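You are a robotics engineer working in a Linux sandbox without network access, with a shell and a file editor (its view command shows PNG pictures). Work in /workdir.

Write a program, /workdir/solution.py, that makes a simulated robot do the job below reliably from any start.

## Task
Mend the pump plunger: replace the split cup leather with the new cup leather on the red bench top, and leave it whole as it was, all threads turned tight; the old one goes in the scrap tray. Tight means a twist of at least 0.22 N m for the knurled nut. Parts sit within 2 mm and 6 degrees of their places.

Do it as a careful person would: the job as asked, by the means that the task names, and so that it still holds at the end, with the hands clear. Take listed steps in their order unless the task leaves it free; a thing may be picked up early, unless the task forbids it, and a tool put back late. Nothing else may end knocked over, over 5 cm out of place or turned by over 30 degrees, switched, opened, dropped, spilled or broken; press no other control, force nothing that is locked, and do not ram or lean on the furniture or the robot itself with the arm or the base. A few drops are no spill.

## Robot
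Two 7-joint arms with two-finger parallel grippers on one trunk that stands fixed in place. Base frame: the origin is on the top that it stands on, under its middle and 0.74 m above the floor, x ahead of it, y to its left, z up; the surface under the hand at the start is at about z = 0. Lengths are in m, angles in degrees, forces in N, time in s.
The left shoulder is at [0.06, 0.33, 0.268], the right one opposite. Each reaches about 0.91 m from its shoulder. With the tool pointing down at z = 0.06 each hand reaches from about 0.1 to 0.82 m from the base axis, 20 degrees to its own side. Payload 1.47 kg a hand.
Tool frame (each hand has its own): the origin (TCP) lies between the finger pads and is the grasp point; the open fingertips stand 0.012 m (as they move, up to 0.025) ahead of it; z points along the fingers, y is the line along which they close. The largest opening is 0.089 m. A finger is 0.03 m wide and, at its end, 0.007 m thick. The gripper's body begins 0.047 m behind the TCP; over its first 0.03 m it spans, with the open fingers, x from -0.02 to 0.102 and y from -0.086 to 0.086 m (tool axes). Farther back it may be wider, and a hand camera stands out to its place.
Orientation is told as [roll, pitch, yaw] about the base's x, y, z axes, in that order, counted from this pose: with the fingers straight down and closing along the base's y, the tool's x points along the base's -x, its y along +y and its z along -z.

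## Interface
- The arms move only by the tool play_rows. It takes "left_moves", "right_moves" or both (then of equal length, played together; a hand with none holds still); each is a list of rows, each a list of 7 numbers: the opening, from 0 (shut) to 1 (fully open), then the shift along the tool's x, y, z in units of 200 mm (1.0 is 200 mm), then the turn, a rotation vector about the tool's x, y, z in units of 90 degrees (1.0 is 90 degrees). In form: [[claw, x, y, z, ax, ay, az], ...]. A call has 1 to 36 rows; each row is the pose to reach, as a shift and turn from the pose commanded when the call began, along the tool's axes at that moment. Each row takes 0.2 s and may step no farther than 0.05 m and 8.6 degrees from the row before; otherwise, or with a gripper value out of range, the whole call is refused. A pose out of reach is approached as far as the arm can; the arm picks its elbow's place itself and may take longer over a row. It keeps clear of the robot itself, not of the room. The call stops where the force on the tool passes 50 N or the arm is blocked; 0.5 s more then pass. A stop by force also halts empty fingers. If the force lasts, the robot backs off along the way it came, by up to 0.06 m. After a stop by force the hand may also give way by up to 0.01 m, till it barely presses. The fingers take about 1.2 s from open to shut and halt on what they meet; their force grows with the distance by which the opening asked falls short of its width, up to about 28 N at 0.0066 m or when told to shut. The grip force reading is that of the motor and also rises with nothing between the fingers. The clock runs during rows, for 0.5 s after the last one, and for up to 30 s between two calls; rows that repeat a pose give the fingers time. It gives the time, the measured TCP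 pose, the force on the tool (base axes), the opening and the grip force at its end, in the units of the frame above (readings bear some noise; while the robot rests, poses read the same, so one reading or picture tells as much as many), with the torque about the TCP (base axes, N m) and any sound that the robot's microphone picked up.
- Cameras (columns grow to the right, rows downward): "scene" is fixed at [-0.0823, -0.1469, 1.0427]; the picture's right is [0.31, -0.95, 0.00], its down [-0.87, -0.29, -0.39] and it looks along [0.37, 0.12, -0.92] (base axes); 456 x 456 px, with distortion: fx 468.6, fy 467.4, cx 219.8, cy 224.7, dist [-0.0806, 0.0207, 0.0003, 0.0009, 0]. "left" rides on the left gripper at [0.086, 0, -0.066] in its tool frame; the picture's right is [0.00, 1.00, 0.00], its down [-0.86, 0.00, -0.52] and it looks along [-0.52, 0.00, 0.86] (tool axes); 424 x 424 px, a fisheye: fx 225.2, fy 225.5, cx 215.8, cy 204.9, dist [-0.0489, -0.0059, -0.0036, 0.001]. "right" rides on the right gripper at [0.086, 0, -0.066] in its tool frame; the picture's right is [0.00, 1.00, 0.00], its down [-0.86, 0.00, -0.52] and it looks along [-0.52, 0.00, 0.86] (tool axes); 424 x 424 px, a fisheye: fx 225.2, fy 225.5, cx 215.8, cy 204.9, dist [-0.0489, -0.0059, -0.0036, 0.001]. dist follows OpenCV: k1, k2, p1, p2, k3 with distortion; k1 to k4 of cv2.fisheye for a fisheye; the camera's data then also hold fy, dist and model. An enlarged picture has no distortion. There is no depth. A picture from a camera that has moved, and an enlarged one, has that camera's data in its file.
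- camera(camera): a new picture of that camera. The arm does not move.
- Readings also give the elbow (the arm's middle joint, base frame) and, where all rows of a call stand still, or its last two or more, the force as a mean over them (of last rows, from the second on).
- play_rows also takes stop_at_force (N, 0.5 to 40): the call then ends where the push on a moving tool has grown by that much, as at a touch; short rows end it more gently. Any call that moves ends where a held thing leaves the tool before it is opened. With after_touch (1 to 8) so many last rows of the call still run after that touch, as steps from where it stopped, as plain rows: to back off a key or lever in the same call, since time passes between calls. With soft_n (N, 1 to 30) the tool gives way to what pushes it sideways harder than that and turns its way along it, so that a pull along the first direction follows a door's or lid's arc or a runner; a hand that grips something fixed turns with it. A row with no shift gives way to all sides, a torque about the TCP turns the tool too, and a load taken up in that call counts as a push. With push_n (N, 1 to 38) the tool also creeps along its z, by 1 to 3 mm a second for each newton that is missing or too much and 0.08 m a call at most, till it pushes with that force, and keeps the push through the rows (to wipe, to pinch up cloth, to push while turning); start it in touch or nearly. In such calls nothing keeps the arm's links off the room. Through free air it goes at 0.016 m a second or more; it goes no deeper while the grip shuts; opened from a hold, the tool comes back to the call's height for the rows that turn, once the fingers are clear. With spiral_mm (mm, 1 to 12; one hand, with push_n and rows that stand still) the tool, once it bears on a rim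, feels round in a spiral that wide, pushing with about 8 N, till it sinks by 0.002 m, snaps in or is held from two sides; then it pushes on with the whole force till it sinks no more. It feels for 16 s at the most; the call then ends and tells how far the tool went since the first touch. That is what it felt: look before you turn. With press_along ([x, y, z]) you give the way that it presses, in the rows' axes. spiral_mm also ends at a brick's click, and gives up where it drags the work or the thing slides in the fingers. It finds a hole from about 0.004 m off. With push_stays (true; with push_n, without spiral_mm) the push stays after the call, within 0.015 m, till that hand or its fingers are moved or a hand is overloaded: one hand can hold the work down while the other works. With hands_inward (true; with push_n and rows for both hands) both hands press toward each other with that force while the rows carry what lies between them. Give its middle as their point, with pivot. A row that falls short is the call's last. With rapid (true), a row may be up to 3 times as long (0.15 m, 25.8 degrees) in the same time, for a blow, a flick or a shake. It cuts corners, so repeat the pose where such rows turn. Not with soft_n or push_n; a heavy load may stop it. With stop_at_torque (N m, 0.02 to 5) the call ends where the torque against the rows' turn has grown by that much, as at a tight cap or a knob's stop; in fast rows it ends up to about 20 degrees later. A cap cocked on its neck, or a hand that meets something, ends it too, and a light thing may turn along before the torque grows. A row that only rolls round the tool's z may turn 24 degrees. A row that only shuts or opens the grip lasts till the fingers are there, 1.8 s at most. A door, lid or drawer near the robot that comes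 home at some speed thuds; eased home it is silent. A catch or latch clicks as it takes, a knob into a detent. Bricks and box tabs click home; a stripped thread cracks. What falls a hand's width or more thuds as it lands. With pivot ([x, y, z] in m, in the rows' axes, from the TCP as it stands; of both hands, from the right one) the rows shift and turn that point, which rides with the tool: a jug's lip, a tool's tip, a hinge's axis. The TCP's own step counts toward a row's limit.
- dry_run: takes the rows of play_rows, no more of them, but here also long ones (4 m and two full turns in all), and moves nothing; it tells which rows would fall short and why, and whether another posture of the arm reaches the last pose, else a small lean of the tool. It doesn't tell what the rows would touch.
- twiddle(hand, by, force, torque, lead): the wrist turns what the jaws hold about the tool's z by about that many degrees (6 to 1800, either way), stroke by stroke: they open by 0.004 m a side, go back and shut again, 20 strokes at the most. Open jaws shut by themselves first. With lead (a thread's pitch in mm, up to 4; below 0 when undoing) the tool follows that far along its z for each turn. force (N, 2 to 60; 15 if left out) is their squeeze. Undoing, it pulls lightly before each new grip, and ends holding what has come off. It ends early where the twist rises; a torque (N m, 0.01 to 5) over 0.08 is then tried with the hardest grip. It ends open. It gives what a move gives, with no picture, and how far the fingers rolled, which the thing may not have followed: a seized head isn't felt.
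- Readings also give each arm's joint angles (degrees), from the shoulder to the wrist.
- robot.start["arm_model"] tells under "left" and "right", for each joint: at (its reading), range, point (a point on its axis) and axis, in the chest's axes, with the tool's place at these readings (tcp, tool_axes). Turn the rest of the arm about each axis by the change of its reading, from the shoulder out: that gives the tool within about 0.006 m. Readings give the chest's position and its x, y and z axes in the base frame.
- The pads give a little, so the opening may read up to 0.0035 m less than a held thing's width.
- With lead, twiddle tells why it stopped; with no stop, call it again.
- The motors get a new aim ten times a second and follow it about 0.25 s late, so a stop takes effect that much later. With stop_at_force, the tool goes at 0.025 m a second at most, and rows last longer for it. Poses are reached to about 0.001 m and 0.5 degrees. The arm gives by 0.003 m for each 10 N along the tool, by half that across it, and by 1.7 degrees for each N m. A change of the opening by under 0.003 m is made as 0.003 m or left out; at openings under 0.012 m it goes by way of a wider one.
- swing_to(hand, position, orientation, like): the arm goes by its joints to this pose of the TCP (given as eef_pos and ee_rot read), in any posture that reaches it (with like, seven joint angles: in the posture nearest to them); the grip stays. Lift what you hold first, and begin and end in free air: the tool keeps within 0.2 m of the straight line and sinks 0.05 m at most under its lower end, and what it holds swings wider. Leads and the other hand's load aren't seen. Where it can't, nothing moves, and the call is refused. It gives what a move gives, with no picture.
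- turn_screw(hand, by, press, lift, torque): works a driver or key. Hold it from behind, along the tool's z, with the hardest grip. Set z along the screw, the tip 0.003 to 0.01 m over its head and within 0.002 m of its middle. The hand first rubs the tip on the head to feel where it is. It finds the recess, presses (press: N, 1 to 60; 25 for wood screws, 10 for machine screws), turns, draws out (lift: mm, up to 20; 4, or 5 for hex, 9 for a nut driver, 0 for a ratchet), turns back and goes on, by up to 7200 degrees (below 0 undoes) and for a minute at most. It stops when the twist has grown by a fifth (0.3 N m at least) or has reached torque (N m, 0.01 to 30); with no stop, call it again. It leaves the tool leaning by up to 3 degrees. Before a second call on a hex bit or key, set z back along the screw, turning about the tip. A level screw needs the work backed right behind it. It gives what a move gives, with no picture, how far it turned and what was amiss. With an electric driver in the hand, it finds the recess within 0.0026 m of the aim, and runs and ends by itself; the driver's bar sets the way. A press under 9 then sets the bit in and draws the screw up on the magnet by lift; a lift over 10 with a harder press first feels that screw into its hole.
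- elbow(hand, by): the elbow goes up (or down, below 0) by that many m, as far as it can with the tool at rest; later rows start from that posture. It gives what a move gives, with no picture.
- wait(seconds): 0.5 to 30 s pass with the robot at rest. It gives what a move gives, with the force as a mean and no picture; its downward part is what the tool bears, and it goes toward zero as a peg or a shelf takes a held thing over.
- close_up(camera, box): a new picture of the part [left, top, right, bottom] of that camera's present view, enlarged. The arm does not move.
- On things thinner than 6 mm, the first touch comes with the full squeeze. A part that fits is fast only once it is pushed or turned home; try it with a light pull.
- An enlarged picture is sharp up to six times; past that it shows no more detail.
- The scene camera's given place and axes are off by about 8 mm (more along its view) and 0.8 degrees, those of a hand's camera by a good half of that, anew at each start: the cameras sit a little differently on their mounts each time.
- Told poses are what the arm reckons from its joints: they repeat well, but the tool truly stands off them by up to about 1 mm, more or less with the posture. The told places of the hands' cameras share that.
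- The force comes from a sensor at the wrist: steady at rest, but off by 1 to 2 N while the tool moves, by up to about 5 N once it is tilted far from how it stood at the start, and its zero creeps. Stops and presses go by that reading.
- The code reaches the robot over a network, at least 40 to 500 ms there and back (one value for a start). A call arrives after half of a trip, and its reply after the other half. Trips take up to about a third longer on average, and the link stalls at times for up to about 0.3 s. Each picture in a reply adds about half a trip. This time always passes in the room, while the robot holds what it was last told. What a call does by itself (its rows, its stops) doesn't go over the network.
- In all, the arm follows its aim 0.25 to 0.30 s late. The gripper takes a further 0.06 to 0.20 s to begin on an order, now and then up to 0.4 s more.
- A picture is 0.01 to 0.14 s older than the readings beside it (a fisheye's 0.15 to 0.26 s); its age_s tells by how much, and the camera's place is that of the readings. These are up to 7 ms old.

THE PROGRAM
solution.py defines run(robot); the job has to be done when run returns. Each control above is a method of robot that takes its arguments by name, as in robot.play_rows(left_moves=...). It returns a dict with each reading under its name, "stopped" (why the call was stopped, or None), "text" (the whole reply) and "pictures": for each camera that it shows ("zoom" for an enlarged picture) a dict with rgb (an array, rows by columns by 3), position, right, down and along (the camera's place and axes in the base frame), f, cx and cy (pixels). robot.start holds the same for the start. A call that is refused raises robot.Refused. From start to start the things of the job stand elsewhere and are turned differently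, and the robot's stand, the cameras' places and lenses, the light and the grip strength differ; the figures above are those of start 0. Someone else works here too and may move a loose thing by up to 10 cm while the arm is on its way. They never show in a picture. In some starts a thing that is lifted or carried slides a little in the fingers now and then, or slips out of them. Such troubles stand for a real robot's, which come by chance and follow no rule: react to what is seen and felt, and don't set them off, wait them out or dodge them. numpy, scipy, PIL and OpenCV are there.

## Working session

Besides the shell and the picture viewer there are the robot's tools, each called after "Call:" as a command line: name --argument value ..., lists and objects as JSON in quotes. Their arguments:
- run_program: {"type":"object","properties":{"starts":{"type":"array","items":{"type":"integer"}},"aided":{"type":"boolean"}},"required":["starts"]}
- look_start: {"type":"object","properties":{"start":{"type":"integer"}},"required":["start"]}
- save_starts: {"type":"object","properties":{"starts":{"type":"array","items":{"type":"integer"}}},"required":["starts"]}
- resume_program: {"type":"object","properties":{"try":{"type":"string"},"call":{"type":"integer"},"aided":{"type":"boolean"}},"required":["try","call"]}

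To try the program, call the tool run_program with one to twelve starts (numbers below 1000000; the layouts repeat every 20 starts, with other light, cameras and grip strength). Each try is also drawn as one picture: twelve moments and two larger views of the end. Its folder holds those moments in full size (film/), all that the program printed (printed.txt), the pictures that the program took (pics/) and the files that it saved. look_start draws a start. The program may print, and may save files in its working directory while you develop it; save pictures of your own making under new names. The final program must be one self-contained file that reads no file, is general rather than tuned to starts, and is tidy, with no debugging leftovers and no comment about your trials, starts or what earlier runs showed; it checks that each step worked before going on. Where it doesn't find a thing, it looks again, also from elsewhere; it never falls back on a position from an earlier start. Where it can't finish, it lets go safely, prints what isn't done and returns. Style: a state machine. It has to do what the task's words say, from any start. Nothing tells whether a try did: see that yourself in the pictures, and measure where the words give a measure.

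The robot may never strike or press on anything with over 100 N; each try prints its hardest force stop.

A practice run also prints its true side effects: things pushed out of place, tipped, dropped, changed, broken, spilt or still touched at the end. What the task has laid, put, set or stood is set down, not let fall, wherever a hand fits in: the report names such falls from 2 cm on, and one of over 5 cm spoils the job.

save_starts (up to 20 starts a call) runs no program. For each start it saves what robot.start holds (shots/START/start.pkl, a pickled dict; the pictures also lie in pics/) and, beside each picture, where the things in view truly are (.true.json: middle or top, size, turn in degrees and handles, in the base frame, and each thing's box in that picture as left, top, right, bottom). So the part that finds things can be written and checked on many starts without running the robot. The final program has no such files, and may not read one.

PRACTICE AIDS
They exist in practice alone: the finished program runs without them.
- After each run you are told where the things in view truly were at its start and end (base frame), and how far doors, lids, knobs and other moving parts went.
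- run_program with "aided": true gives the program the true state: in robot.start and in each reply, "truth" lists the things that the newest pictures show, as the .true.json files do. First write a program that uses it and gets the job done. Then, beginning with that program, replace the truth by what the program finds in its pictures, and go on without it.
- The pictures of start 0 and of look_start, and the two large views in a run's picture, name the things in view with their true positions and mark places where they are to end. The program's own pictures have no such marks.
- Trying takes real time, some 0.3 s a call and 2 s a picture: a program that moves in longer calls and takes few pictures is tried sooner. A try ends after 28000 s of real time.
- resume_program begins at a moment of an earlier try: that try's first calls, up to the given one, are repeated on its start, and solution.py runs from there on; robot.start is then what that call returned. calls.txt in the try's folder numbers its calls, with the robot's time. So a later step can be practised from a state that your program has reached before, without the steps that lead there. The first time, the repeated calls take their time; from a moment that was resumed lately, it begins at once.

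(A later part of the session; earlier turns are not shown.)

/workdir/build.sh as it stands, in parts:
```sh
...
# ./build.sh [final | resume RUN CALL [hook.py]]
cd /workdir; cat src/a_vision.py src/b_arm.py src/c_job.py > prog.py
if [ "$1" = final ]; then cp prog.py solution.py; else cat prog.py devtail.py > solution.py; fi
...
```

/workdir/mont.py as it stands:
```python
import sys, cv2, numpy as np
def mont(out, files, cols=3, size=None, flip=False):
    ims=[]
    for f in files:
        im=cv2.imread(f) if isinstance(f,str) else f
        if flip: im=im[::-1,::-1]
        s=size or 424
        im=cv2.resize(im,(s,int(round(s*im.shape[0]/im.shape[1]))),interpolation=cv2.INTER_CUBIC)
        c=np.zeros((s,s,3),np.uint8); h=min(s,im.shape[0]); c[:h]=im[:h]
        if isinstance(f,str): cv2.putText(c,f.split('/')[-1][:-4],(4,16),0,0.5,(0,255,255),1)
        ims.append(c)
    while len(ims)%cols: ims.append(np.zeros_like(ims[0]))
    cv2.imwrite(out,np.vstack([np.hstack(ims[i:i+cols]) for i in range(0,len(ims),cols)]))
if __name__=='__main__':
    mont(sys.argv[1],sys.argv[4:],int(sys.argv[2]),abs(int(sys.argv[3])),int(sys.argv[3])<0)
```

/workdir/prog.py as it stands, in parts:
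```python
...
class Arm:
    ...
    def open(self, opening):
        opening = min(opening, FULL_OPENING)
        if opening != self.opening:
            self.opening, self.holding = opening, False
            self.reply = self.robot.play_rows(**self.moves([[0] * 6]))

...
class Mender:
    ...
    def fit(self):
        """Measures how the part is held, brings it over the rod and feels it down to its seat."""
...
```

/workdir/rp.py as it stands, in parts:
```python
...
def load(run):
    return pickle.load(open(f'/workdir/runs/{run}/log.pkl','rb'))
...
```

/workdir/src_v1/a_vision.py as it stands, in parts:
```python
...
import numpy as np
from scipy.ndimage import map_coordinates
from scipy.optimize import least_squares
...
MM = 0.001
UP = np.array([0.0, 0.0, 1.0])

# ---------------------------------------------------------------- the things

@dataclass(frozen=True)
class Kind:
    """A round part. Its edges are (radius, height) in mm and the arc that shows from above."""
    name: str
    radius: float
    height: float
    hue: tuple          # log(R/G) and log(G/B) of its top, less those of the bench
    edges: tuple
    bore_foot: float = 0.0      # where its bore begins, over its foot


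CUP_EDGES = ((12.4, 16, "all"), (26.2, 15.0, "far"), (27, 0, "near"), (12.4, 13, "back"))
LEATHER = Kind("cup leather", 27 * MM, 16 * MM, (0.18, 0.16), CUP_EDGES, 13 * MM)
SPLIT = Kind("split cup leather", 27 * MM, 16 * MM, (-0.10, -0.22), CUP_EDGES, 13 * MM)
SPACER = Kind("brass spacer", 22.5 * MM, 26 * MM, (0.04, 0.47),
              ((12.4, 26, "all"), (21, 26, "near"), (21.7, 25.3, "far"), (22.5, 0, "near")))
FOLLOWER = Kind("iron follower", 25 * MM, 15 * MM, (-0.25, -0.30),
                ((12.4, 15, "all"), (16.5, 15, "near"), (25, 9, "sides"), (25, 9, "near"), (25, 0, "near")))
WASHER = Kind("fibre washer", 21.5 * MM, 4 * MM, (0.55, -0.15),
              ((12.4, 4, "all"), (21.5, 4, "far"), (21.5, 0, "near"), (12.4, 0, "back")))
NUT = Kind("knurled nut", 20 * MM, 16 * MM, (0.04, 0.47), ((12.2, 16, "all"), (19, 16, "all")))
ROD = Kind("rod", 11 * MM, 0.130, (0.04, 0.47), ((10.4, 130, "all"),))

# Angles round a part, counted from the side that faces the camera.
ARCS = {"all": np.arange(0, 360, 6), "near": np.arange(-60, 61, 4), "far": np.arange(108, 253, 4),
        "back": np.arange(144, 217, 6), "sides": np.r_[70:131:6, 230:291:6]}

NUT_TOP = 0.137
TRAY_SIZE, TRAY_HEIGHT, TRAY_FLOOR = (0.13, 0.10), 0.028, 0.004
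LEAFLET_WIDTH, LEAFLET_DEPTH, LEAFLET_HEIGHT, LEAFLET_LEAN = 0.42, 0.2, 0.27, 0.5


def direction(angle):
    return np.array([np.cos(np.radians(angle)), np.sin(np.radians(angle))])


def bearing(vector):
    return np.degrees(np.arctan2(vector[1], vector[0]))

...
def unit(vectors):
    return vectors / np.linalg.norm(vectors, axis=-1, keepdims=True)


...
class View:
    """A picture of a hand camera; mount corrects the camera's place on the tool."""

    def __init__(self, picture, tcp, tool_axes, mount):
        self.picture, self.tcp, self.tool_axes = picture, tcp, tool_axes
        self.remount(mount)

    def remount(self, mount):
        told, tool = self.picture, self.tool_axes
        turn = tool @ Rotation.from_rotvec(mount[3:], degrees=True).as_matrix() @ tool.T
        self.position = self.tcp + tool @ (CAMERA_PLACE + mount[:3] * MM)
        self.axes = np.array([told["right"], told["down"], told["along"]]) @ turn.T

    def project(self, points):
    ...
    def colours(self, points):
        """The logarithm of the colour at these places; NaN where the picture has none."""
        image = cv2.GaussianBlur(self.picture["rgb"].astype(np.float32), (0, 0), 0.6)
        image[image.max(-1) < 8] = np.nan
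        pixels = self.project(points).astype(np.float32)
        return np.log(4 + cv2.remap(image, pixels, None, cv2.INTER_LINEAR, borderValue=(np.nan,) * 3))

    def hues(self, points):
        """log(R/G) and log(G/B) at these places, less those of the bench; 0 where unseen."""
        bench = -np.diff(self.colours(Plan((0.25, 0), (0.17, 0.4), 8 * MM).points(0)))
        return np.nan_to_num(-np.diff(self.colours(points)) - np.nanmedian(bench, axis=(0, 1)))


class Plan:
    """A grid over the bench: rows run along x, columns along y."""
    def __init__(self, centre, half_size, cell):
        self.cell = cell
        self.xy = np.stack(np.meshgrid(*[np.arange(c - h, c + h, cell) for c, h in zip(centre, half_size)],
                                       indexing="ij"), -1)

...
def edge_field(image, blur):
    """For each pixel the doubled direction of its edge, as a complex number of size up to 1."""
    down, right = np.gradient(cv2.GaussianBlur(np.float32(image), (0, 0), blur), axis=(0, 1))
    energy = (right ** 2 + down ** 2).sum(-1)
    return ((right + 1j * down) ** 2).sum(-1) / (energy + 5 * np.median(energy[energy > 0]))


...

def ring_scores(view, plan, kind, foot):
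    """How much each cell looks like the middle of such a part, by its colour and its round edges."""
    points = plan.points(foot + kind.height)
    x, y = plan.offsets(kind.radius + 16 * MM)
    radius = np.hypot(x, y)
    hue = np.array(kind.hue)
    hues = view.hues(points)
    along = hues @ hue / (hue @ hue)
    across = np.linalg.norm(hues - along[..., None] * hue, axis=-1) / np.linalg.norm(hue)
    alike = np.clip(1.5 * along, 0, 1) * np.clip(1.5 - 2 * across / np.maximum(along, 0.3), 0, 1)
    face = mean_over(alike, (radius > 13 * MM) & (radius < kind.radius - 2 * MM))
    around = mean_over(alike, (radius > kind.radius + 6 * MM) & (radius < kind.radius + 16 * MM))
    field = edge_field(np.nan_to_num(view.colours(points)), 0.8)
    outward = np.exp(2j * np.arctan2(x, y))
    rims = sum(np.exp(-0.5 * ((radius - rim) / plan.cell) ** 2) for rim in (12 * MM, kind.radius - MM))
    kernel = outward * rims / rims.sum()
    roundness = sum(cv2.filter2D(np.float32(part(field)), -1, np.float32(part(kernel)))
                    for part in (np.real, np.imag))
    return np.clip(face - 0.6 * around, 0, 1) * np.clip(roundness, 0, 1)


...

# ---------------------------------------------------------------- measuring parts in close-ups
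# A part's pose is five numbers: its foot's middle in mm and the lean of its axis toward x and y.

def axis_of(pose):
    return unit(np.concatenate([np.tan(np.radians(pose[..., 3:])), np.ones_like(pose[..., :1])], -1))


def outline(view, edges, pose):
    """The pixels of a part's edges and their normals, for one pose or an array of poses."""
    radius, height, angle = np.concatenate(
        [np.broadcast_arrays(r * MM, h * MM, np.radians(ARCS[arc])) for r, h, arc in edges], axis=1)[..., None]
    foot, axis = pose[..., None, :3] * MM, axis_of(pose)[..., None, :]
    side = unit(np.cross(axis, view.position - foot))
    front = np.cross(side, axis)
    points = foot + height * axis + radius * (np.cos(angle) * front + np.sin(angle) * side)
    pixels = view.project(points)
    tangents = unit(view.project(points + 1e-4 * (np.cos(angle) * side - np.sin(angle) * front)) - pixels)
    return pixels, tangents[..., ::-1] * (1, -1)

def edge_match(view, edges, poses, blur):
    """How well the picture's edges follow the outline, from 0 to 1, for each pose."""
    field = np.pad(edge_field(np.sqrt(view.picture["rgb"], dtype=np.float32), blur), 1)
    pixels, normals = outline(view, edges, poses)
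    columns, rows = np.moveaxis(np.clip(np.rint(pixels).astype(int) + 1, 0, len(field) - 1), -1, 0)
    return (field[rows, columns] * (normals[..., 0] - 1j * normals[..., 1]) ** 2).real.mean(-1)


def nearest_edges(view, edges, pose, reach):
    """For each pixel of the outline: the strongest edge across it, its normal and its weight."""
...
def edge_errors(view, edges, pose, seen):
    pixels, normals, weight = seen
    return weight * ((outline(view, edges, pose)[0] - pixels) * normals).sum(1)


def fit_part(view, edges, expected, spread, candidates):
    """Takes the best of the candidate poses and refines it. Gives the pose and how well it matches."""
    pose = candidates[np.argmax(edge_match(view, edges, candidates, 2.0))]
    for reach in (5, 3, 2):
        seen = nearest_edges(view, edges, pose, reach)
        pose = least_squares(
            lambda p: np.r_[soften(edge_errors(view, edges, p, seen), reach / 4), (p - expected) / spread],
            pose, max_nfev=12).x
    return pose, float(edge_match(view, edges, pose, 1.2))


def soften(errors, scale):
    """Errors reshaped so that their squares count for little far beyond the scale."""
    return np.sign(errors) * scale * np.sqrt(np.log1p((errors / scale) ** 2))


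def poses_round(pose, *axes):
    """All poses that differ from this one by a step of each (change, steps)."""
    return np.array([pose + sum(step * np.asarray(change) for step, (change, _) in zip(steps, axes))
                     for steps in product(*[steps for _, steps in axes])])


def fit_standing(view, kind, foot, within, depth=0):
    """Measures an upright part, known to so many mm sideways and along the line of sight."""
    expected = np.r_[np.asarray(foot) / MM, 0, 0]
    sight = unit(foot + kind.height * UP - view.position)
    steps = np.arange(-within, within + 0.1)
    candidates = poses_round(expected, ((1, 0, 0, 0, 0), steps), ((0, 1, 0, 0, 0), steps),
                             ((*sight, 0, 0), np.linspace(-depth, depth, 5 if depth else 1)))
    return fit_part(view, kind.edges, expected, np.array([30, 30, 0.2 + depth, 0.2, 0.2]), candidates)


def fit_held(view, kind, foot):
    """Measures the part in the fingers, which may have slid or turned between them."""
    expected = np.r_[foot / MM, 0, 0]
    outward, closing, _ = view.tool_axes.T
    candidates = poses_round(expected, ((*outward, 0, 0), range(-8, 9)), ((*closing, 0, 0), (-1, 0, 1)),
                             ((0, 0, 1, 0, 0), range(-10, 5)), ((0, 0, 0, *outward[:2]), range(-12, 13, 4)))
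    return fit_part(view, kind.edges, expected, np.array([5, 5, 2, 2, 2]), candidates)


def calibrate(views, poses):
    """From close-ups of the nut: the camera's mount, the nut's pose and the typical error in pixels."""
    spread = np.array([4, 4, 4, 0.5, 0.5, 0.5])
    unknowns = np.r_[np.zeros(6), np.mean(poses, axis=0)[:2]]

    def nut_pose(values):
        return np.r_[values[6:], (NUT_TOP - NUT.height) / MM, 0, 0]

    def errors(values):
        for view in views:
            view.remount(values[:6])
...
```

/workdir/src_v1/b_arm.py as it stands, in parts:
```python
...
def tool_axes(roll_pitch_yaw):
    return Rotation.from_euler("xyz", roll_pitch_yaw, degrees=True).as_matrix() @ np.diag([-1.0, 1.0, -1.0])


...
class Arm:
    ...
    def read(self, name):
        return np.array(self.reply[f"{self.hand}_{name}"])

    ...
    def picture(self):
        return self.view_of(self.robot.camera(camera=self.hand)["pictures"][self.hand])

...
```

View /workdir/tmp/a.png

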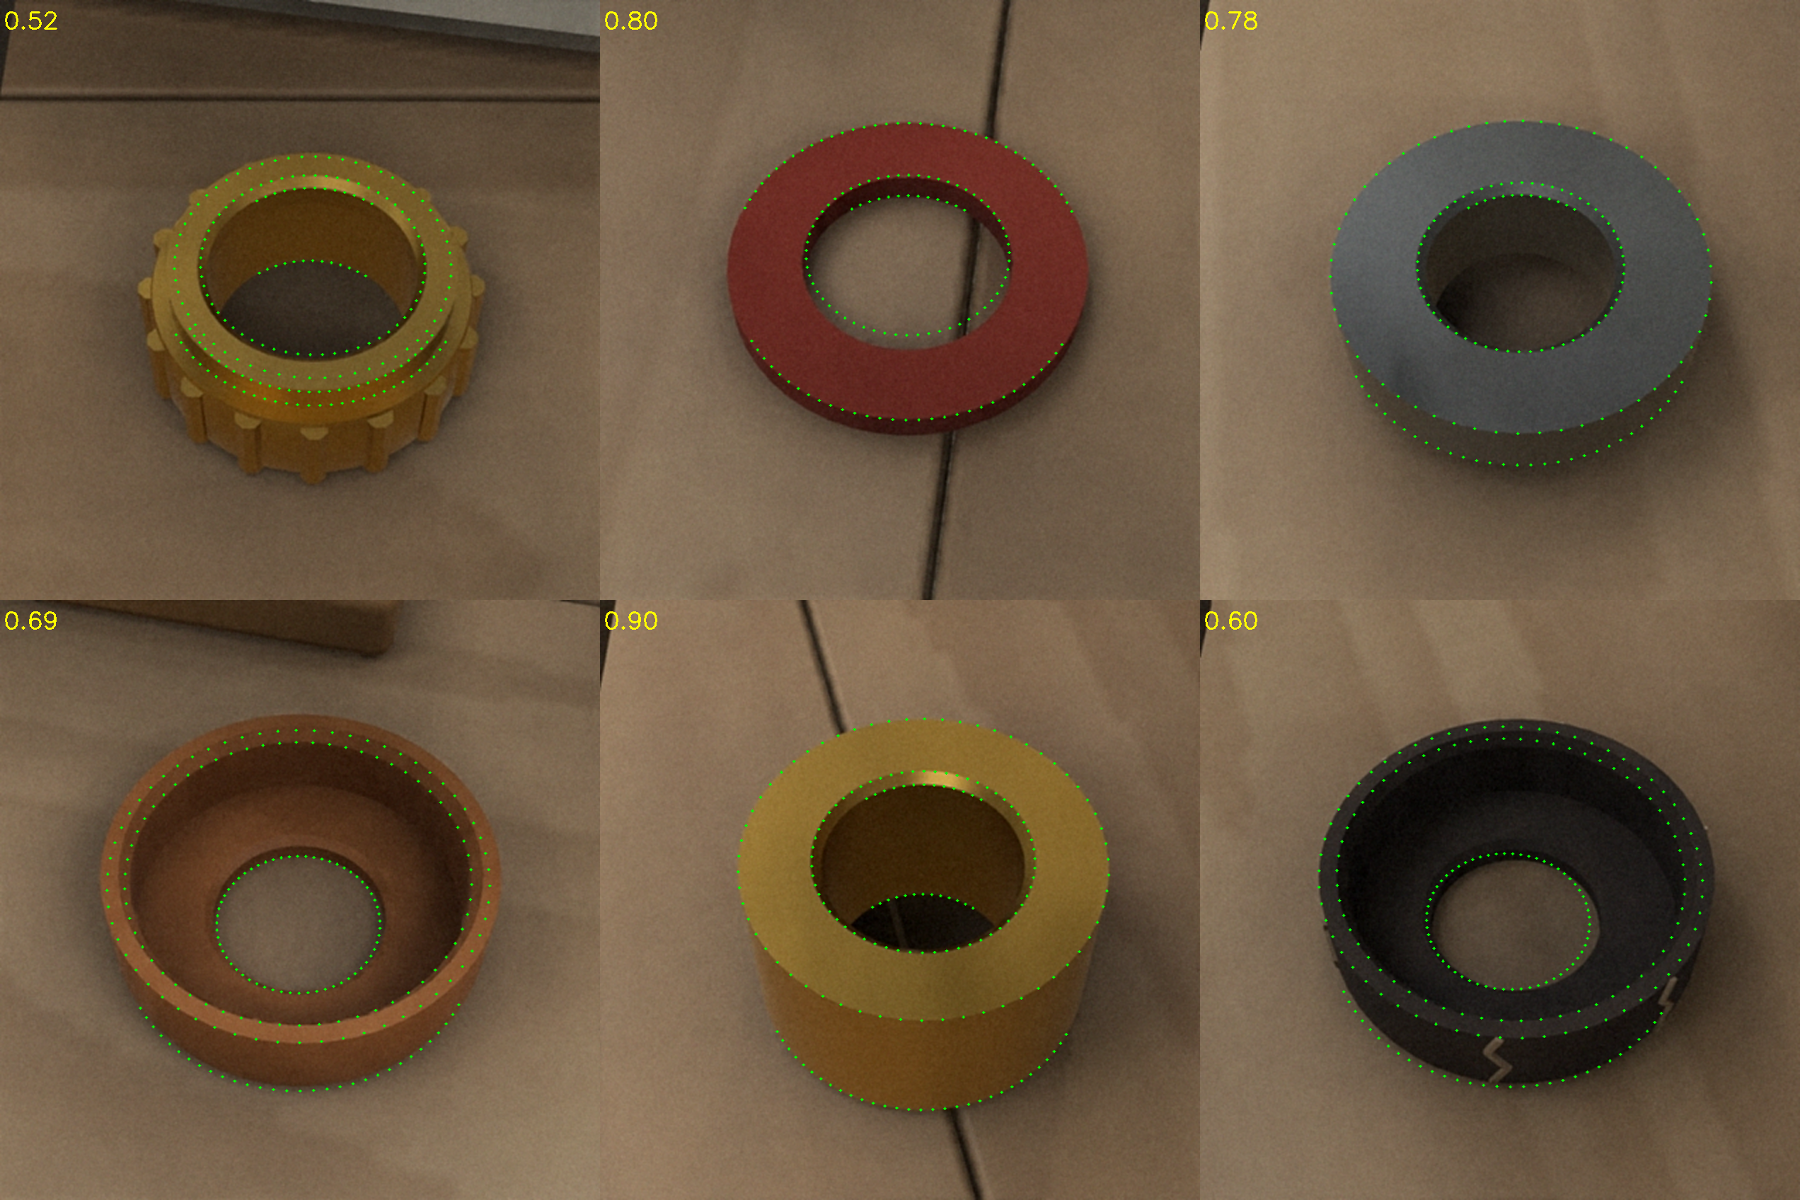

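```bash
cd /workdir && python - <<'E'
import pickle,cv2,numpy as np
for r in ('024_start1044','024_start1049'):
    s,L,F=pickle.load(open(f'runs/{r}/log.pkl','rb'))
    last=None
    for i,(n,kw,x) in enumerate(L):
        k=len(x['truth']) if 'truth' in x else None
        if n!='dry_run' and k!=last: print(r,i+1,n,x.get('time'),k,[t['name'] for t in x.get('truth',[])][:3], kw.get('camera'))
        if n!='dry_run': last=k
    print(L[91][2]['text'][-400:]); print(L[91][2].keys())
E
```

```text
024_start1044 1 play_rows 1.2 10 ['cup leather', 'brass spacer', 'cup leather'] None
024_start1044 2 play_rows 2.2 9 ['cup leather', 'brass spacer', 'cup leather'] None
024_start1044 4 swing_to 10.5 10 ['cup leather', 'brass spacer', 'cup leather'] None
024_start1044 9 swing_to 19.2 9 ['cup leather', 'brass spacer', 'cup leather'] None
024_start1044 10 play_rows 25.1 10 ['cup leather', 'brass spacer', 'cup leather'] None
024_start1044 92 play_rows 173.4 0 [] None
-0.2]
right_mean force: [-0.12, -0.25, -0.07]
right_moment: [0.04, -0.03, -0.02]
right_finger_gap: 0.0559
right_gripper_force: 0.0
right_joint angles: [57.3, 3.1, -2.9, 154.4, 0.6, 22.6, -90.5]
right_elbow: [0.0991, -0.2739, 0.558]
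right joints allow a turn about the tool's z of: [260.0, -80.0]
chest position: [-0.0001, 0.0001, 0.268]
chest axes: [[1.0, 0.0, 0.0], [0.0, 1.0, 0.0], [0.0, 0.0, 1.0]]
dict_keys(['stopped', 'text', 'time', 'left_eef_pos', 'left_ee_rot', 'left_ft_force', 'left_mean force', 'left_moment', 'left_finger_gap', 'left_gripper_force', 'left_joint angles', 'left_elbow', 'right_eef_pos', 'right_ee_rot', 'right_ft_force', 'right_mean force', 'right_moment', 'right_finger_gap', 'right_gripper_force', 'right_joint angles', 'right_elbow', "right joints allow a turn about the tool's z of", 'chest position', 'chest axes', 'truth', 'pictures'])
024_start1049 1 play_rows 0.9 10 ['cup leather', 'brass spacer', 'cup leather'] None
024_start1049 87 swing_to 165.0 9 ['cup leather', 'brass spacer', 'cup leather'] None
024_start1049 89 play_rows 170.2 10 ['cup leather', 'brass spacer', 'cup leather'] None
024_start1049 101 play_rows 187.5 9 ['cup leather', 'brass spacer', 'cup leather'] None
024_start1049 102 swing_to 192.0 8 ['cup leather', 'brass spacer', 'cup leather'] None
024_start1049 103 swing_to 197.9 10 ['cup leather', 'brass spacer', 'cup leather'] None
024_start1049 120 swing_to 241.4 9 ['cup leather', 'brass spacer', 'cup leather'] None
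024_start1049 122 play_rows 245.6 10 ['cup leather', 'brass spacer', 'cup leather'] None
024_start1049 134 play_rows 262.7 9 ['cup leather', 'brass spacer', 'cup leather'] None
024_start1049 137 swing_to 266.6 8 ['cup leather', 'brass spacer', 'cup leather'] None
024_start1049 138 swing_to 272.5 10 ['cup leather', 'brass spacer', 'cup leather'] None
024_start1049 155 swing_to 317.5 9 ['cup leather', 'brass spacer', 'cup leather'] None
024_start1049 165 play_rows 324.2 10 ['cup leather', 'brass spacer', 'cup leather'] None
024_start1049 180 play_rows 344.9 8 ['cup leather', 'brass spacer', 'cup leather'] None
024_start1049 182 swing_to 353.3 10 ['cup leather', 'brass spacer', 'cup leather'] None
024_start1049 199 swing_to 398.9 9 ['cup leather', 'brass spacer', 'cup leather'] None
024_start1049 205 play_rows 405.2 10 ['cup leather', 'brass spacer', 'cup leather'] None
024_start1049 208 play_rows 411.0 0 [] None
0.0, -0.2]
right_mean force: [-0.05, -0.07, -0.25]
right_moment: [0.0, -0.01, 0.01]
right_finger_gap: 0.0561
right_gripper_force: 0.1
right_joint angles: [-43.7, -43.7, 1.7, 117.4, 1.3, 106.1, 117.7]
right_elbow: [-0.058, -0.215, 0.516]
left joints allow a turn about the tool's z of: [90.0, -250.0]
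chest position: [0.0001, 0.0, 0.268]
chest axes: [[1.0, 0.0, 0.0], [0.0, 1.0, 0.0], [0.0, 0.0, 1.0]]
dict_keys(['stopped', 'text', 'time', 'left_eef_pos', 'left_ee_rot', 'left_ft_force', 'left_mean force', 'left_moment', 'left_finger_gap', 'left_gripper_force', 'left_joint angles', 'left_elbow', 'right_eef_pos', 'right_ee_rot', 'right_ft_force', 'right_mean force', 'right_moment', 'right_finger_gap', 'right_gripper_force', 'right_joint angles', 'right_elbow', "left joints allow a turn about the tool's z of", 'chest position', 'chest axes', 'truth', 'pictures'])
```

View /workdir/runs/024_start1044/film.png

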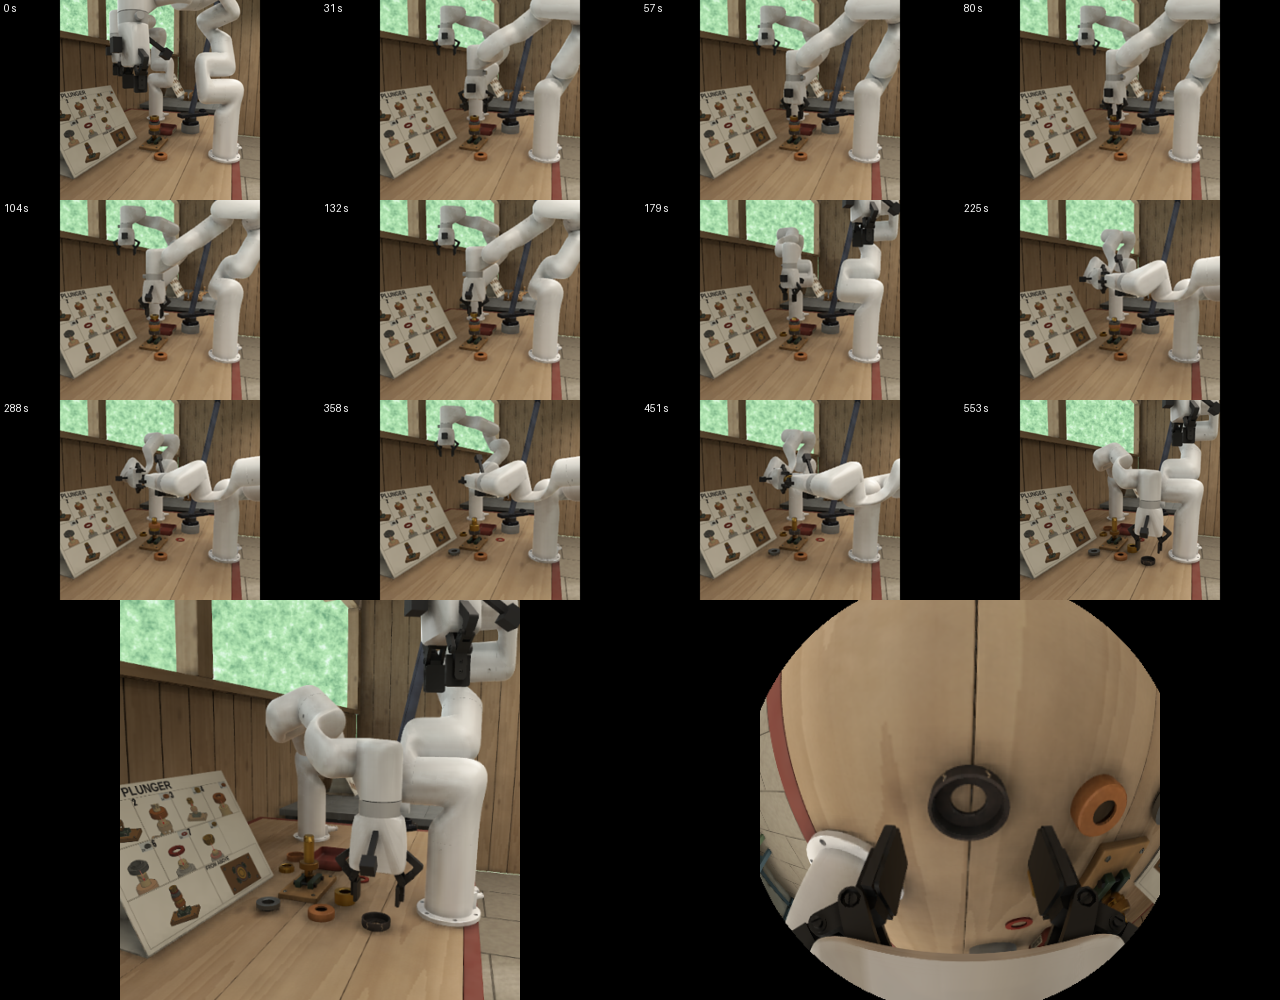

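```bash
cd /workdir && python - <<'E'
s=open('src/a_vision.py').read()
head=s[:s.index('# ---------------------------------------------------------------- the things')]
head=head.replace("from scipy.ndimage","from scipy.fft import fft2, ifft2\nfrom scipy.ndimage")
things='''# ---------------------------------------------------------------- the things

@dataclass(frozen=True)
class Lie:
    """How a round part lies: its middle, and its axis from foot to top."""
    middle: np.ndarray
    axis: np.ndarray

    @property
    def tilt(self):
        """How far it is from level, whichever way up."""
        return np.degrees(np.arccos(min(abs(self.axis[2]), 1)))

    @property
    def numbers(self):
        """Six numbers for fitting, in which a step of 1 is a mm or about a degree."""
        return np.r_[self.middle / MM, np.degrees(self.axis)]

    @staticmethod
    def of(numbers):
        return Lie(numbers[:3] * MM, unit(numbers[3:]))

    def turned_over(self):
        return Lie(self.middle, -self.axis)

    def seen_from(self, pose):
        """The same in the tool frame."""
        return Lie((self.middle - pose.place) @ pose.axes, self.axis @ pose.axes)

    def carried_to(self, pose):
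        """From the tool frame back to the base frame."""
        return Lie(pose.place + pose.axes @ self.middle, pose.axes @ self.axis)


@dataclass(frozen=True)
class Kind:
    """A round part. An edge is its radius and height over the foot, in mm, and the arc of it that shows."""
    name: str
    radius: float
    height: float
    hue: tuple              # log(R/G) and log(G/B), less those of the bench
    top_edges: tuple
    under_edges: tuple      # none, if it is the same either way up
    bore_foot: float = 0.0  # where its bore begins, over its foot

    def standing(self, place, foot=0.0):
        return Lie(np.r_[place[:2], foot + self.height / 2], UP)

    def half_height(self, axis):
        """From its middle down to its lowest point."""
        return self.height / 2 * abs(axis[2]) + self.radius * np.hypot(*axis[:2])

    def edges(self, view, lie):
        """The edges that show in this view, with their heights counted from the middle."""
        half = self.height / 2 / MM
        if lie.axis @ (view.position - lie.middle) > 0:
            return [(radius, height - half, arc) for radius, height, arc in self.top_edges]
        if self.under_edges:
            return [(radius, height - half, arc) for radius, height, arc in self.under_edges]
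        return [(radius, half - height, arc) for radius, height, arc in self.top_edges]


LEATHER = Kind("cup leather", 27 * MM, 16 * MM, (0.18, 0.16),
               ((12.4, 16, "all"), (26.2, 15, "far"), (27, 0, "near"), (12.4, 13, "back")),
               ((27, 0, "all"), (25, 0, "near"), (23.5, 2, "back"), (12.4, 13, "near"), (12.4, 16, "back"),
                (27, 14.5, "near")), 13 * MM)
SPLIT = replace(LEATHER, name="split cup leather", hue=(-0.10, -0.22))
SPACER = Kind("brass spacer", 22.5 * MM, 26 * MM, (0.04, 0.47),
              ((12.4, 26, "all"), (21, 26, "near"), (21.7, 25.3, "far"), (22.5, 0, "near")),
              ((13.6, 0, "all"), (12.4, 1.2, "back"), (22.5, 0, "all"), (22.5, 24.5, "near")))
FOLLOWER = Kind("iron follower", 25 * MM, 15 * MM, (-0.25, -0.30),
                ((12.4, 15, "all"), (16.5, 15, "near"), (25, 9, "sides"), (25, 9, "near"), (25, 0, "near")),
                ((13.6, 0, "all"), (12.4, 1.2, "back"), (25, 0, "all"), (25, 9, "near")))
WASHER = Kind("fibre washer", 21.5 * MM, 4 * MM, (0.55, -0.15),
              ((12.4, 4, "all"), (21.5, 4, "far"), (21.5, 0, "near"), (12.4, 0, "back")), ())
NUT = Kind("knurled nut", 20 * MM, 16 * MM, (0.04, 0.47), ((12.2, 16, "all"), (19, 16, "all")),
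           ((13.4, 0, "all"), (12.2, 1.2, "back"), (17, 0, "all"), (19, 3, "near")))

# Angles round a part, counted from the side that faces the camera.
ARCS = {"all": np.arange(0, 360, 6), "near": np.arange(-60, 61, 4), "far": np.arange(108, 253, 4),
        "back": np.arange(144, 217, 6), "sides": np.r_[70:131:6, 230:291:6]}

ROD_RADIUS, ROD_TOP, NUT_TOP = 0.011, 0.130, 0.137
'''
mid=s[s.index('TRAY_SIZE, TRAY_HEIGHT'):s.index('# ---------------------------------------------------------------- measuring parts')]
mid=mid.replace('''    def __init__(self, picture, tcp, tool_axes, mount):
        self.picture, self.tcp, self.tool_axes = picture, tcp, tool_axes
        self.remount(mount)
''','''    def __init__(self, picture, tcp, tool_axes, mount, bench_hue=None):
        self.picture, self.tcp, self.tool_axes = picture, tcp, tool_axes
        self.remount(mount)
        self.bench_hue = bench_hue
        if bench_hue is None:
            bench = self.colours(Plan((0.25, 0), (0.17, 0.4), 8 * MM).points(0))
            self.bench_hue = np.nanmedian(-np.diff(bench), axis=(0, 1))
''')
mid=mid.replace('''        bench = -np.diff(self.colours(Plan((0.25, 0), (0.17, 0.4), 8 * MM).points(0)))
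        return np.nan_to_num(-np.diff(self.colours(points)) - np.nanmedian(bench, axis=(0, 1)))
''','''        return np.nan_to_num(-np.diff(self.colours(points)) - self.bench_hue)

    def rays(self, pixels):
        """For an enlarged picture: the lines of sight of these pixels."""
        lens = self.picture
        slopes = (pixels - (lens["cx"], lens["cy"])) / (lens["f"], lens.get("fy", lens["f"]))
        return unit(slopes @ self.axes[:2] + self.axes[2])
''')
mid=mid.replace('''    hue = np.array(kind.hue)
    hues = view.hues(points)
    along = hues @ hue / (hue @ hue)
    across = np.linalg.norm(hues - along[..., None] * hue, axis=-1) / np.linalg.norm(hue)
    alike = np.clip(1.5 * along, 0, 1) * np.clip(1.5 - 2 * across / np.maximum(along, 0.3), 0, 1)
''','''    alike = likeness(view.hues(points), kind)
''')
mid=mid.replace('''def ring_scores(''','''def likeness(hues, kind):
    """How like the colour of such a part these hues are, from 0 to 1."""
    hue = np.array(kind.hue)
    along = hues @ hue / (hue @ hue)
    across = np.linalg.norm(hues - along[..., None] * hue, axis=-1) / np.linalg.norm(hue)
    return np.clip(1.5 * along, 0, 1) * np.clip(1.5 - 2 * across / np.maximum(along, 0.3), 0, 1)


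def ring_scores(''')
tail=s[s.index('# ---------------------------------------------------------------- measuring parts'):]
keep=tail[tail.index('def edge_match'):tail.index('def fit_part')]
new='''# ---------------------------------------------------------------- measuring parts in close-ups
# Here a pose is the six numbers of a Lie.

def outline(view, edges, pose):
    """The pixels of a part's edges and their normals, for one pose or an array of poses."""
    radius, height, angle = np.concatenate(
        [np.broadcast_arrays(r * MM, h * MM, np.radians(ARCS[arc])) for r, h, arc in edges], axis=1)[..., None]
    middle, axis = pose[..., None, :3] * MM, unit(pose[..., None, 3:])
    side = unit(np.cross(axis, view.position - middle))
    front = np.cross(side, axis)
    points = middle + height * axis + radius * (np.cos(angle) * front + np.sin(angle) * side)
    pixels = view.project(points)
    tangents = unit(view.project(points + 1e-4 * (np.cos(angle) * side - np.sin(angle) * front)) - pixels)
    return pixels, tangents[..., ::-1] * (1, -1)


'''+keep+'''def soften(errors, scale):
    """Errors reshaped so that their squares count for little far beyond the scale."""
    return np.sign(errors) * scale * np.sqrt(np.log1p((errors / scale) ** 2))


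def fit_part(view, kind, lie, spread, shifts=(), tilts=()):
    """Measures a part that lies about so. Gives its lie and how well that matches the picture.

    Each of the shifts and tilts is a direction and the steps along it that are tried first."""
    edges, expected = kind.edges(view, lie), lie.numbers
    changes = [[step * np.r_[way, 0, 0, 0] for step in steps] for way, steps in shifts]
    changes += [[step * np.r_[0, 0, 0, way] for step in steps] for way, steps in tilts]
    candidates = expected + np.array(list(product(*changes))).sum(1)
    pose = candidates[np.argmax(edge_match(view, edges, candidates, 2.0))]
    for reach in (5, 3, 2):
        seen = nearest_edges(view, edges, pose, reach)
        pose = least_squares(
            lambda p: np.r_[soften(edge_errors(view, edges, p, seen), reach / 4), (p - expected) / spread],
            pose, max_nfev=12).x
    return Lie.of(pose), float(edge_match(view, edges, pose, 1.2))


def fit_level(view, kind, lie, within, depth=0):
    """Measures a level part, known to so many mm sideways and along the line of sight."""
    steps = np.arange(-within, within + 0.1)
    sight = (unit(lie.middle - view.position), np.linspace(-depth, depth, 5 if depth else 1))
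    return fit_part(view, kind, lie, (30, 30, 0.2 + depth, 0.2, 0.2, 0.2), (((1, 0, 0), steps), ((0, 1, 0), steps), sight))


def fit_loose(view, kind, lie, within):
    """Measures a part whose place is known to so many mm, and its tilt roughly."""
    steps, sight = np.arange(-within, within + 0.1), unit(lie.middle - view.position)
    across = unit(np.cross(sight, lie.axis))
    return fit_part(view, kind, lie, (20, 20, 20, 10, 10, 10),
                    ((across, steps), (np.cross(sight, across), steps), (sight, (-6, 0, 6))),
                    ((across, (-6, 0, 6)), (np.cross(across, lie.axis), (-6, 0, 6))))


def fit_held(view, kind, lie):
    """Measures the part in the fingers, which may have slid or turned between them."""
    outward, closing, ahead = view.tool_axes.T
    return fit_part(view, kind, lie, (5, 5, 5, 2, 2, 2),
                    ((outward, range(-8, 9)), (closing, (-1, 0, 1)), (ahead, range(-11, 12))),
                    ((outward, range(-12, 13, 4)),))


def sweep(view, kind, places, count=6):
    """The likeliest lies of a part anywhere in a close-up, at any tilt and as far off as one of the places."""
    image = np.sqrt(view.picture["rgb"], dtype=np.float32)[::2, ::2] / 2
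    image += np.sqrt(view.picture["rgb"], dtype=np.float32)[1::2, 1::2] / 2
    size, padded = len(image), len(image) + 44
    spectrum = fft2(np.complex64(edge_field(image, 1.0)), (padded, padded))
    rays = view.rays(2 * np.stack(np.meshgrid(np.arange(size), np.arange(size)), -1) + 0.5)
    alike = np.float32(likeness(view.hues(view.position + rays), kind))
    ups = np.linspace(-1, 1, 420)
    axes = np.c_[np.sqrt(1 - ups ** 2)[:, None] * direction(137.5 * np.arange(len(ups))).T, ups]
    found = []
    for place in places:
        away = np.linalg.norm(place - view.position)
        sight = (place - view.position) / away
        colour = cv2.GaussianBlur(alike, (0, 0), 0.3 * kind.radius / away * view.picture["f"])
        weight = np.clip(0.4 + 2 * colour, 0, 1)
        for axis in axes[(axes @ sight < -0.3) | (axes @ sight > (0.3 if kind.under_edges else 1))]:
            lie = Lie(place, axis)
            pixels, normals = outline(view, kind.edges(view, lie), lie.numbers)
            columns, rows = np.rint((pixels - view.project(place)) / 2).astype(int).T % padded
            template = np.zeros((padded, padded), np.complex64)
            np.add.at(template, (rows, columns), (normals[:, 0] + 1j * normals[:, 1]) ** 2 / len(rows))
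            scores = weight * ifft2(spectrum * fft2(template).conj()).real[:size, :size]
            ray = rays[np.unravel_index(scores.argmax(), scores.shape)]
            turn = Rotation.from_rotvec(np.cross(sight, ray))
            found.append((scores.max(), Lie(view.position + away * ray, turn.apply(axis))))
    lies = []
    for _, lie in sorted(found, key=lambda entry: -entry[0]):
        if len(lies) < count and all(np.linalg.norm(lie.middle - other.middle) > 0.035 or lie.axis @ other.axis < 0.93
                                     for other in lies):
            lies.append(lie)
    return lies


def calibrate(views, lies):
    """From close-ups of the nut: the camera's mount, the nut's place and the typical error in pixels."""
    spread = np.array([4, 4, 4, 0.5, 0.5, 0.5])
    unknowns = np.r_[np.zeros(6), np.mean([lie.numbers[:2] for lie in lies], axis=0)]
    edges = NUT.edges(views[0], lies[0])

    def errors(values):
        pose = NUT.standing(values[6:] * MM, NUT_TOP - NUT.height).numbers
        for view in views:
            view.remount(values[:6])
        return np.concatenate([edge_errors(view, edges, pose, found) for view, found in zip(views, seen)])

    seen = [nearest_edges(view, edges, lie.numbers, 2) for view, lie in zip(views, lies)]
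    for scale in (100, 3, 1):
        unknowns = least_squares(lambda values: np.r_[0.3 * soften(errors(values), scale), values[:6] / spread],
                                 unknowns, max_nfev=15).x
    return unknowns[:6], unknowns[6:] * MM, float(np.median(abs(errors(unknowns))))
'''
open('src/a_vision.py','w').write(head+things+mid+new)
E
cat > rp.py <<'E'
"""offline replay helpers"""
import pickle, numpy as np, sys, cv2
exec(open('/workdir/src/a_vision.py').read())
exec(open('/workdir/src/b_arm.py').read())
from mont import mont
np.set_printoptions(precision=2,suppress=True,linewidth=200)
KINDS={k.name:k for k in (NUT,WASHER,FOLLOWER,LEATHER,SPACER,SPLIT)}
def load(run):
    return pickle.load(open(f'/workdir/runs/{run}/log.pkl','rb'))
def view_of(log,fit):
    n,fn,kind,pose,match,pos,axes,tool,tcp=fit[:9]
    if len(fit)>10: n=fit[10]
    pics=log[n-1][2]['pictures']; pic=pics.get('zoom') or list(pics.values())[0]
    v=View(pic,tcp,tool,np.zeros(6),fit[9] if len(fit)>9 else np.zeros(2)); v.position,v.axes=pos,axes
    return v
def draw(v,kind,lie,txt='',col=(0,255,0)):
    im=cv2.resize(v.picture['rgb'][:,:,::-1],None,fx=2,fy=2,interpolation=cv2.INTER_CUBIC)
    if im.mean()<70: im=np.clip(im*(90/im.mean()),0,255).astype(np.uint8)
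    if lie is not None:
      for u in outline(v,kind.edges(v,lie),lie.numbers)[0]: cv2.circle(im,(int((u[0]+.5)*8-2),int((u[1]+.5)*8-2)),6,col,-1,cv2.LINE_AA,2)
    im=im[::-1,::-1].copy(); cv2.putText(im,txt,(5,40),0,1.1,(0,255,255),2); return im
if __name__=='__main__':
    start,log,fits=load(sys.argv[1]); ns=[int(a) for a in sys.argv[2:]]
    best={}
    for f in fits:
        n=f[10] if len(f)>10 else f[0]
        if (not ns or n in ns) and (n not in best or f[4]>best[n][4]): best[n]=f
    ims=[draw(view_of(log,f),KINDS[f[2]],Lie.of(f[3]),f'{n} {f[2][:8]} {f[4]:.2f}') for n,f in best.items()]
    mont('tmp/a.png',ims,min(4,len(ims)),420 if len(ims)>2 else 600)
E
cat > prof.py <<'E'
from rp import *
import time
data={}
for run in ('024_start1044','024_start1049'):
    s,L,F=load(run)
    for f in F:
        if f[0]>70: data.setdefault(f[2],[]).append((view_of(L,f),f[3]))
ims=[]
for name,vs in data.items():
    kind=KINDS[name]; res=[]
    for v,p in vs:
        up=kind.standing(p[:2]*MM)
        lie,m=fit_level(v,kind,up.turned_over(),8,depth=6); lie2,m2=fit_level(v,kind,up,8,depth=6)
        res.append((v,lie,m)); print(name,lie.numbers[:3],round(m,2),'upright',round(m2,2))
    # per-edge radius residual in mm
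    if kind.under_edges:
      for k,e in enumerate(kind.under_edges):
        best=[]
        for v,lie,m in res:
            ed=kind.edges(v,lie)[k]; ds=np.arange(-2,2.01,0.1)
            sc=[edge_match(v,[(ed[0]+d,ed[1],ed[2])],lie.numbers,1.2) for d in ds]
            w=np.clip(np.array(sc)-0.9*max(sc),0,1); best.append(((ds*w).sum()/w.sum(),sc[20],max(sc)))
        print('   ',e,np.array(best).T.round(2).tolist())
    ims.append(draw(res[0][0],kind,res[0][1],f'{res[0][2]:.2f}'))
mont('tmp/a.png',ims,3,560)
E
python prof.py
```

```text
knurled nut [260.23 -43.26  12.18] 0.75 upright 0.56
knurled nut [256.13 -46.83  12.6 ] 0.81 upright 0.71
knurled nut [258.55 -42.32  11.36] 0.78 upright 0.64
knurled nut [263.4   45.61  11.61] 0.69 upright 0.46
knurled nut [264.31  46.78  12.08] 0.72 upright 0.61
knurled nut [264.65  46.35   9.44] 0.6 upright 0.6
    (13.4, 0, 'all') [[-0.0, 0.01, 0.03, -0.01, -0.02, 0.04], [0.89, 0.91, 0.94, 0.87, 0.84, 0.9], [0.89, 0.91, 0.94, 0.87, 0.84, 0.91]]
    (12.2, 1.2, 'back') [[0.24, 0.2, 1.53, 0.24, 0.19, 1.5], [0.98, 0.98, 0.76, 0.96, 0.97, 0.36], [0.99, 0.99, 0.91, 0.98, 0.98, 0.91]]
    (17, 0, 'all') [[-0.06, -0.0, -0.01, -0.06, 0.01, 0.73], [0.76, 0.73, 0.64, 0.7, 0.6, 0.39], [0.76, 0.73, 0.64, 0.7, 0.6, 0.39]]
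    (19, 3, 'near') [[0.4, 0.2, -0.1, 0.47, -1.11, 0.06], [0.36, 0.69, 0.73, 0.2, 0.62, 0.54], [0.89, 0.89, 0.77, 0.69, 0.76, 0.61]]
fibre washer [125.86  93.54   6.51] 0.97 upright 0.97
fibre washer [127.17  88.57   7.65] 0.97 upright 0.97
fibre washer [143.7  -11.52   5.34] 0.93 upright 0.93
fibre washer [142.39 -10.56   4.59] 0.92 upright 0.92
fibre washer [144.27 -10.25   6.47] 0.92 upright 0.92
iron follower [385.13 153.82  12.16] 0.82 upright 0.44
iron follower [380.46 157.16  12.55] 0.83 upright 0.56
iron follower [385.45 155.84  12.5 ] 0.85 upright 0.52
iron follower [ 124.69 -111.83   10.88] 0.77 upright 0.39
iron follower [ 123.69 -111.15   11.09] 0.89 upright 0.54
iron follower [ 125.17 -111.1    11.  ] 0.83 upright 0.55
    (13.6, 0, 'all') [[0.18, 0.17, -0.23, 0.17, 0.14, 0.12], [0.86, 0.82, 0.87, 0.87, 0.99, 0.99], [0.88, 0.85, 0.89, 0.9, 0.99, 0.99]]
    (12.4, 1.2, 'back') [[0.04, 0.1, 0.08, 0.1, 0.84, 1.52], [0.99, 0.98, 0.94, 0.98, 0.98, 0.83], [0.99, 0.99, 0.95, 0.98, 0.99, 0.98]]
    (25, 0, 'all') [[-0.04, -0.07, -0.06, -0.05, -0.04, -0.07], [0.92, 0.93, 0.91, 0.88, 0.95, 0.93], [0.92, 0.93, 0.92, 0.88, 0.95, 0.93]]
    (25, 9, 'near') [[1.0, 0.89, -1.11, 1.03, 1.37, -1.08], [0.5, 0.62, 0.68, 0.3, 0.52, 0.34], [0.63, 0.73, 0.89, 0.36, 0.59, 0.96]]
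cup leather [ 201.87 -123.45   11.58] 0.79 upright 0.49
cup leather [ 197.77 -124.92   10.43] 0.85 upright 0.48
cup leather [ 200.33 -121.65   11.04] 0.91 upright 0.74
cup leather [ 243.41 -213.56   10.18] 0.75 upright 0.44
cup leather [ 243.08 -211.47    9.02] 0.83 upright 0.51
cup leather [ 244.33 -213.73   10.2 ] 0.91 upright 0.71
    (27, 0, 'all') [[0.25, 0.02, 0.03, 0.31, -0.17, -0.26], [0.78, 0.85, 0.96, 0.62, 0.77, 0.91], [0.88, 0.9, 0.96, 0.85, 0.87, 0.91]]
    (25, 0, 'near') [[0.07, -0.11, 0.07, 0.0, -0.05, -0.34], [0.94, 0.93, 0.96, 0.96, 0.96, 0.94], [0.95, 0.93, 0.97, 0.96, 0.96, 0.97]]
    (23.5, 2, 'back') [[-0.22, -0.21, 0.32, -0.17, -0.03, -0.12], [0.93, 0.94, 0.94, 0.91, 0.92, 0.94], [0.96, 0.95, 0.95, 0.93, 0.94, 0.95]]
    (12.4, 13, 'near') [[0.55, 0.4, -0.73, 0.53, 0.54, -0.01], [0.52, 0.69, 0.75, 0.53, 0.66, 0.81], [0.77, 0.8, 0.83, 0.8, 0.88, 0.81]]
    (12.4, 16, 'back') [[0.67, 0.62, 0.23, 0.73, 0.5, -0.01], [0.98, 0.96, 0.95, 0.96, 0.96, 0.95], [0.98, 0.97, 0.95, 0.96, 0.96, 0.95]]
    (27, 14.5, 'near') [[0.03, 0.04, -0.19, 0.03, 0.03, -0.1], [0.82, 0.84, 0.92, 0.86, 0.89, 0.93], [0.82, 0.84, 0.93, 0.86, 0.89, 0.93]]
brass spacer [222.33 197.57  17.78] 0.87 upright 0.52
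brass spacer [204.48 168.23  16.83] 0.89 upright 0.51
brass spacer [203.6  169.53  17.02] 0.94 upright 0.59
brass spacer [205.   169.    17.68] 0.9 upright 0.77
    (13.6, 0, 'all') [[0.14, 0.14, 0.07, 0.07], [0.92, 0.91, 0.99, 0.98], [0.94, 0.94, 1.0, 0.98]]
    (12.4, 1.2, 'back') [[0.04, -0.02, 0.98, 0.94], [0.99, 0.99, 0.97, 0.96], [0.99, 0.99, 0.99, 0.97]]
    (22.5, 0, 'all') [[-0.04, -0.03, -0.0, -0.05], [0.81, 0.9, 0.99, 0.94], [0.81, 0.9, 0.99, 0.95]]
    (22.5, 24.5, 'near') [[0.02, -0.05, -0.05, -0.11], [0.86, 0.82, 0.75, 0.65], [0.86, 0.83, 0.76, 0.65]]
split cup leather [225.9  311.91  11.63] 0.77 upright 0.45
split cup leather [ 83.35 149.11  10.17] 0.69 upright 0.41
split cup leather [ 80.84 149.65   9.1 ] 0.75 upright 0.51
split cup leather [ 84.07 149.37   9.37] 0.86 upright 0.74
    (27, 0, 'all') [[0.38, 0.4, 0.31, -0.02], [0.69, 0.63, 0.81, 0.89], [0.89, 0.85, 0.94, 0.89]]
    (25, 0, 'near') [[-0.01, 0.01, -0.04, 1.87], [0.95, 0.79, 0.43, 0.53], [0.95, 0.79, 0.67, 0.88]]
    (23.5, 2, 'back') [[-0.15, -0.18, 0.35, 1.11], [0.94, 0.83, 0.89, 0.89], [0.95, 0.84, 0.93, 0.94]]
    (12.4, 13, 'near') [[0.67, 0.63, 0.59, 0.27], [0.53, 0.35, 0.71, 0.97], [0.91, 0.96, 0.98, 0.98]]
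    (12.4, 16, 'back') [[1.07, -0.08, -0.13, -0.0], [0.84, 0.97, 0.98, 0.98], [0.96, 0.97, 0.98, 0.98]]
    (27, 14.5, 'near') [[0.1, 0.06, 0.09, 0.08], [0.9, 0.88, 0.81, 0.94], [0.9, 0.89, 0.81, 0.94]]
```

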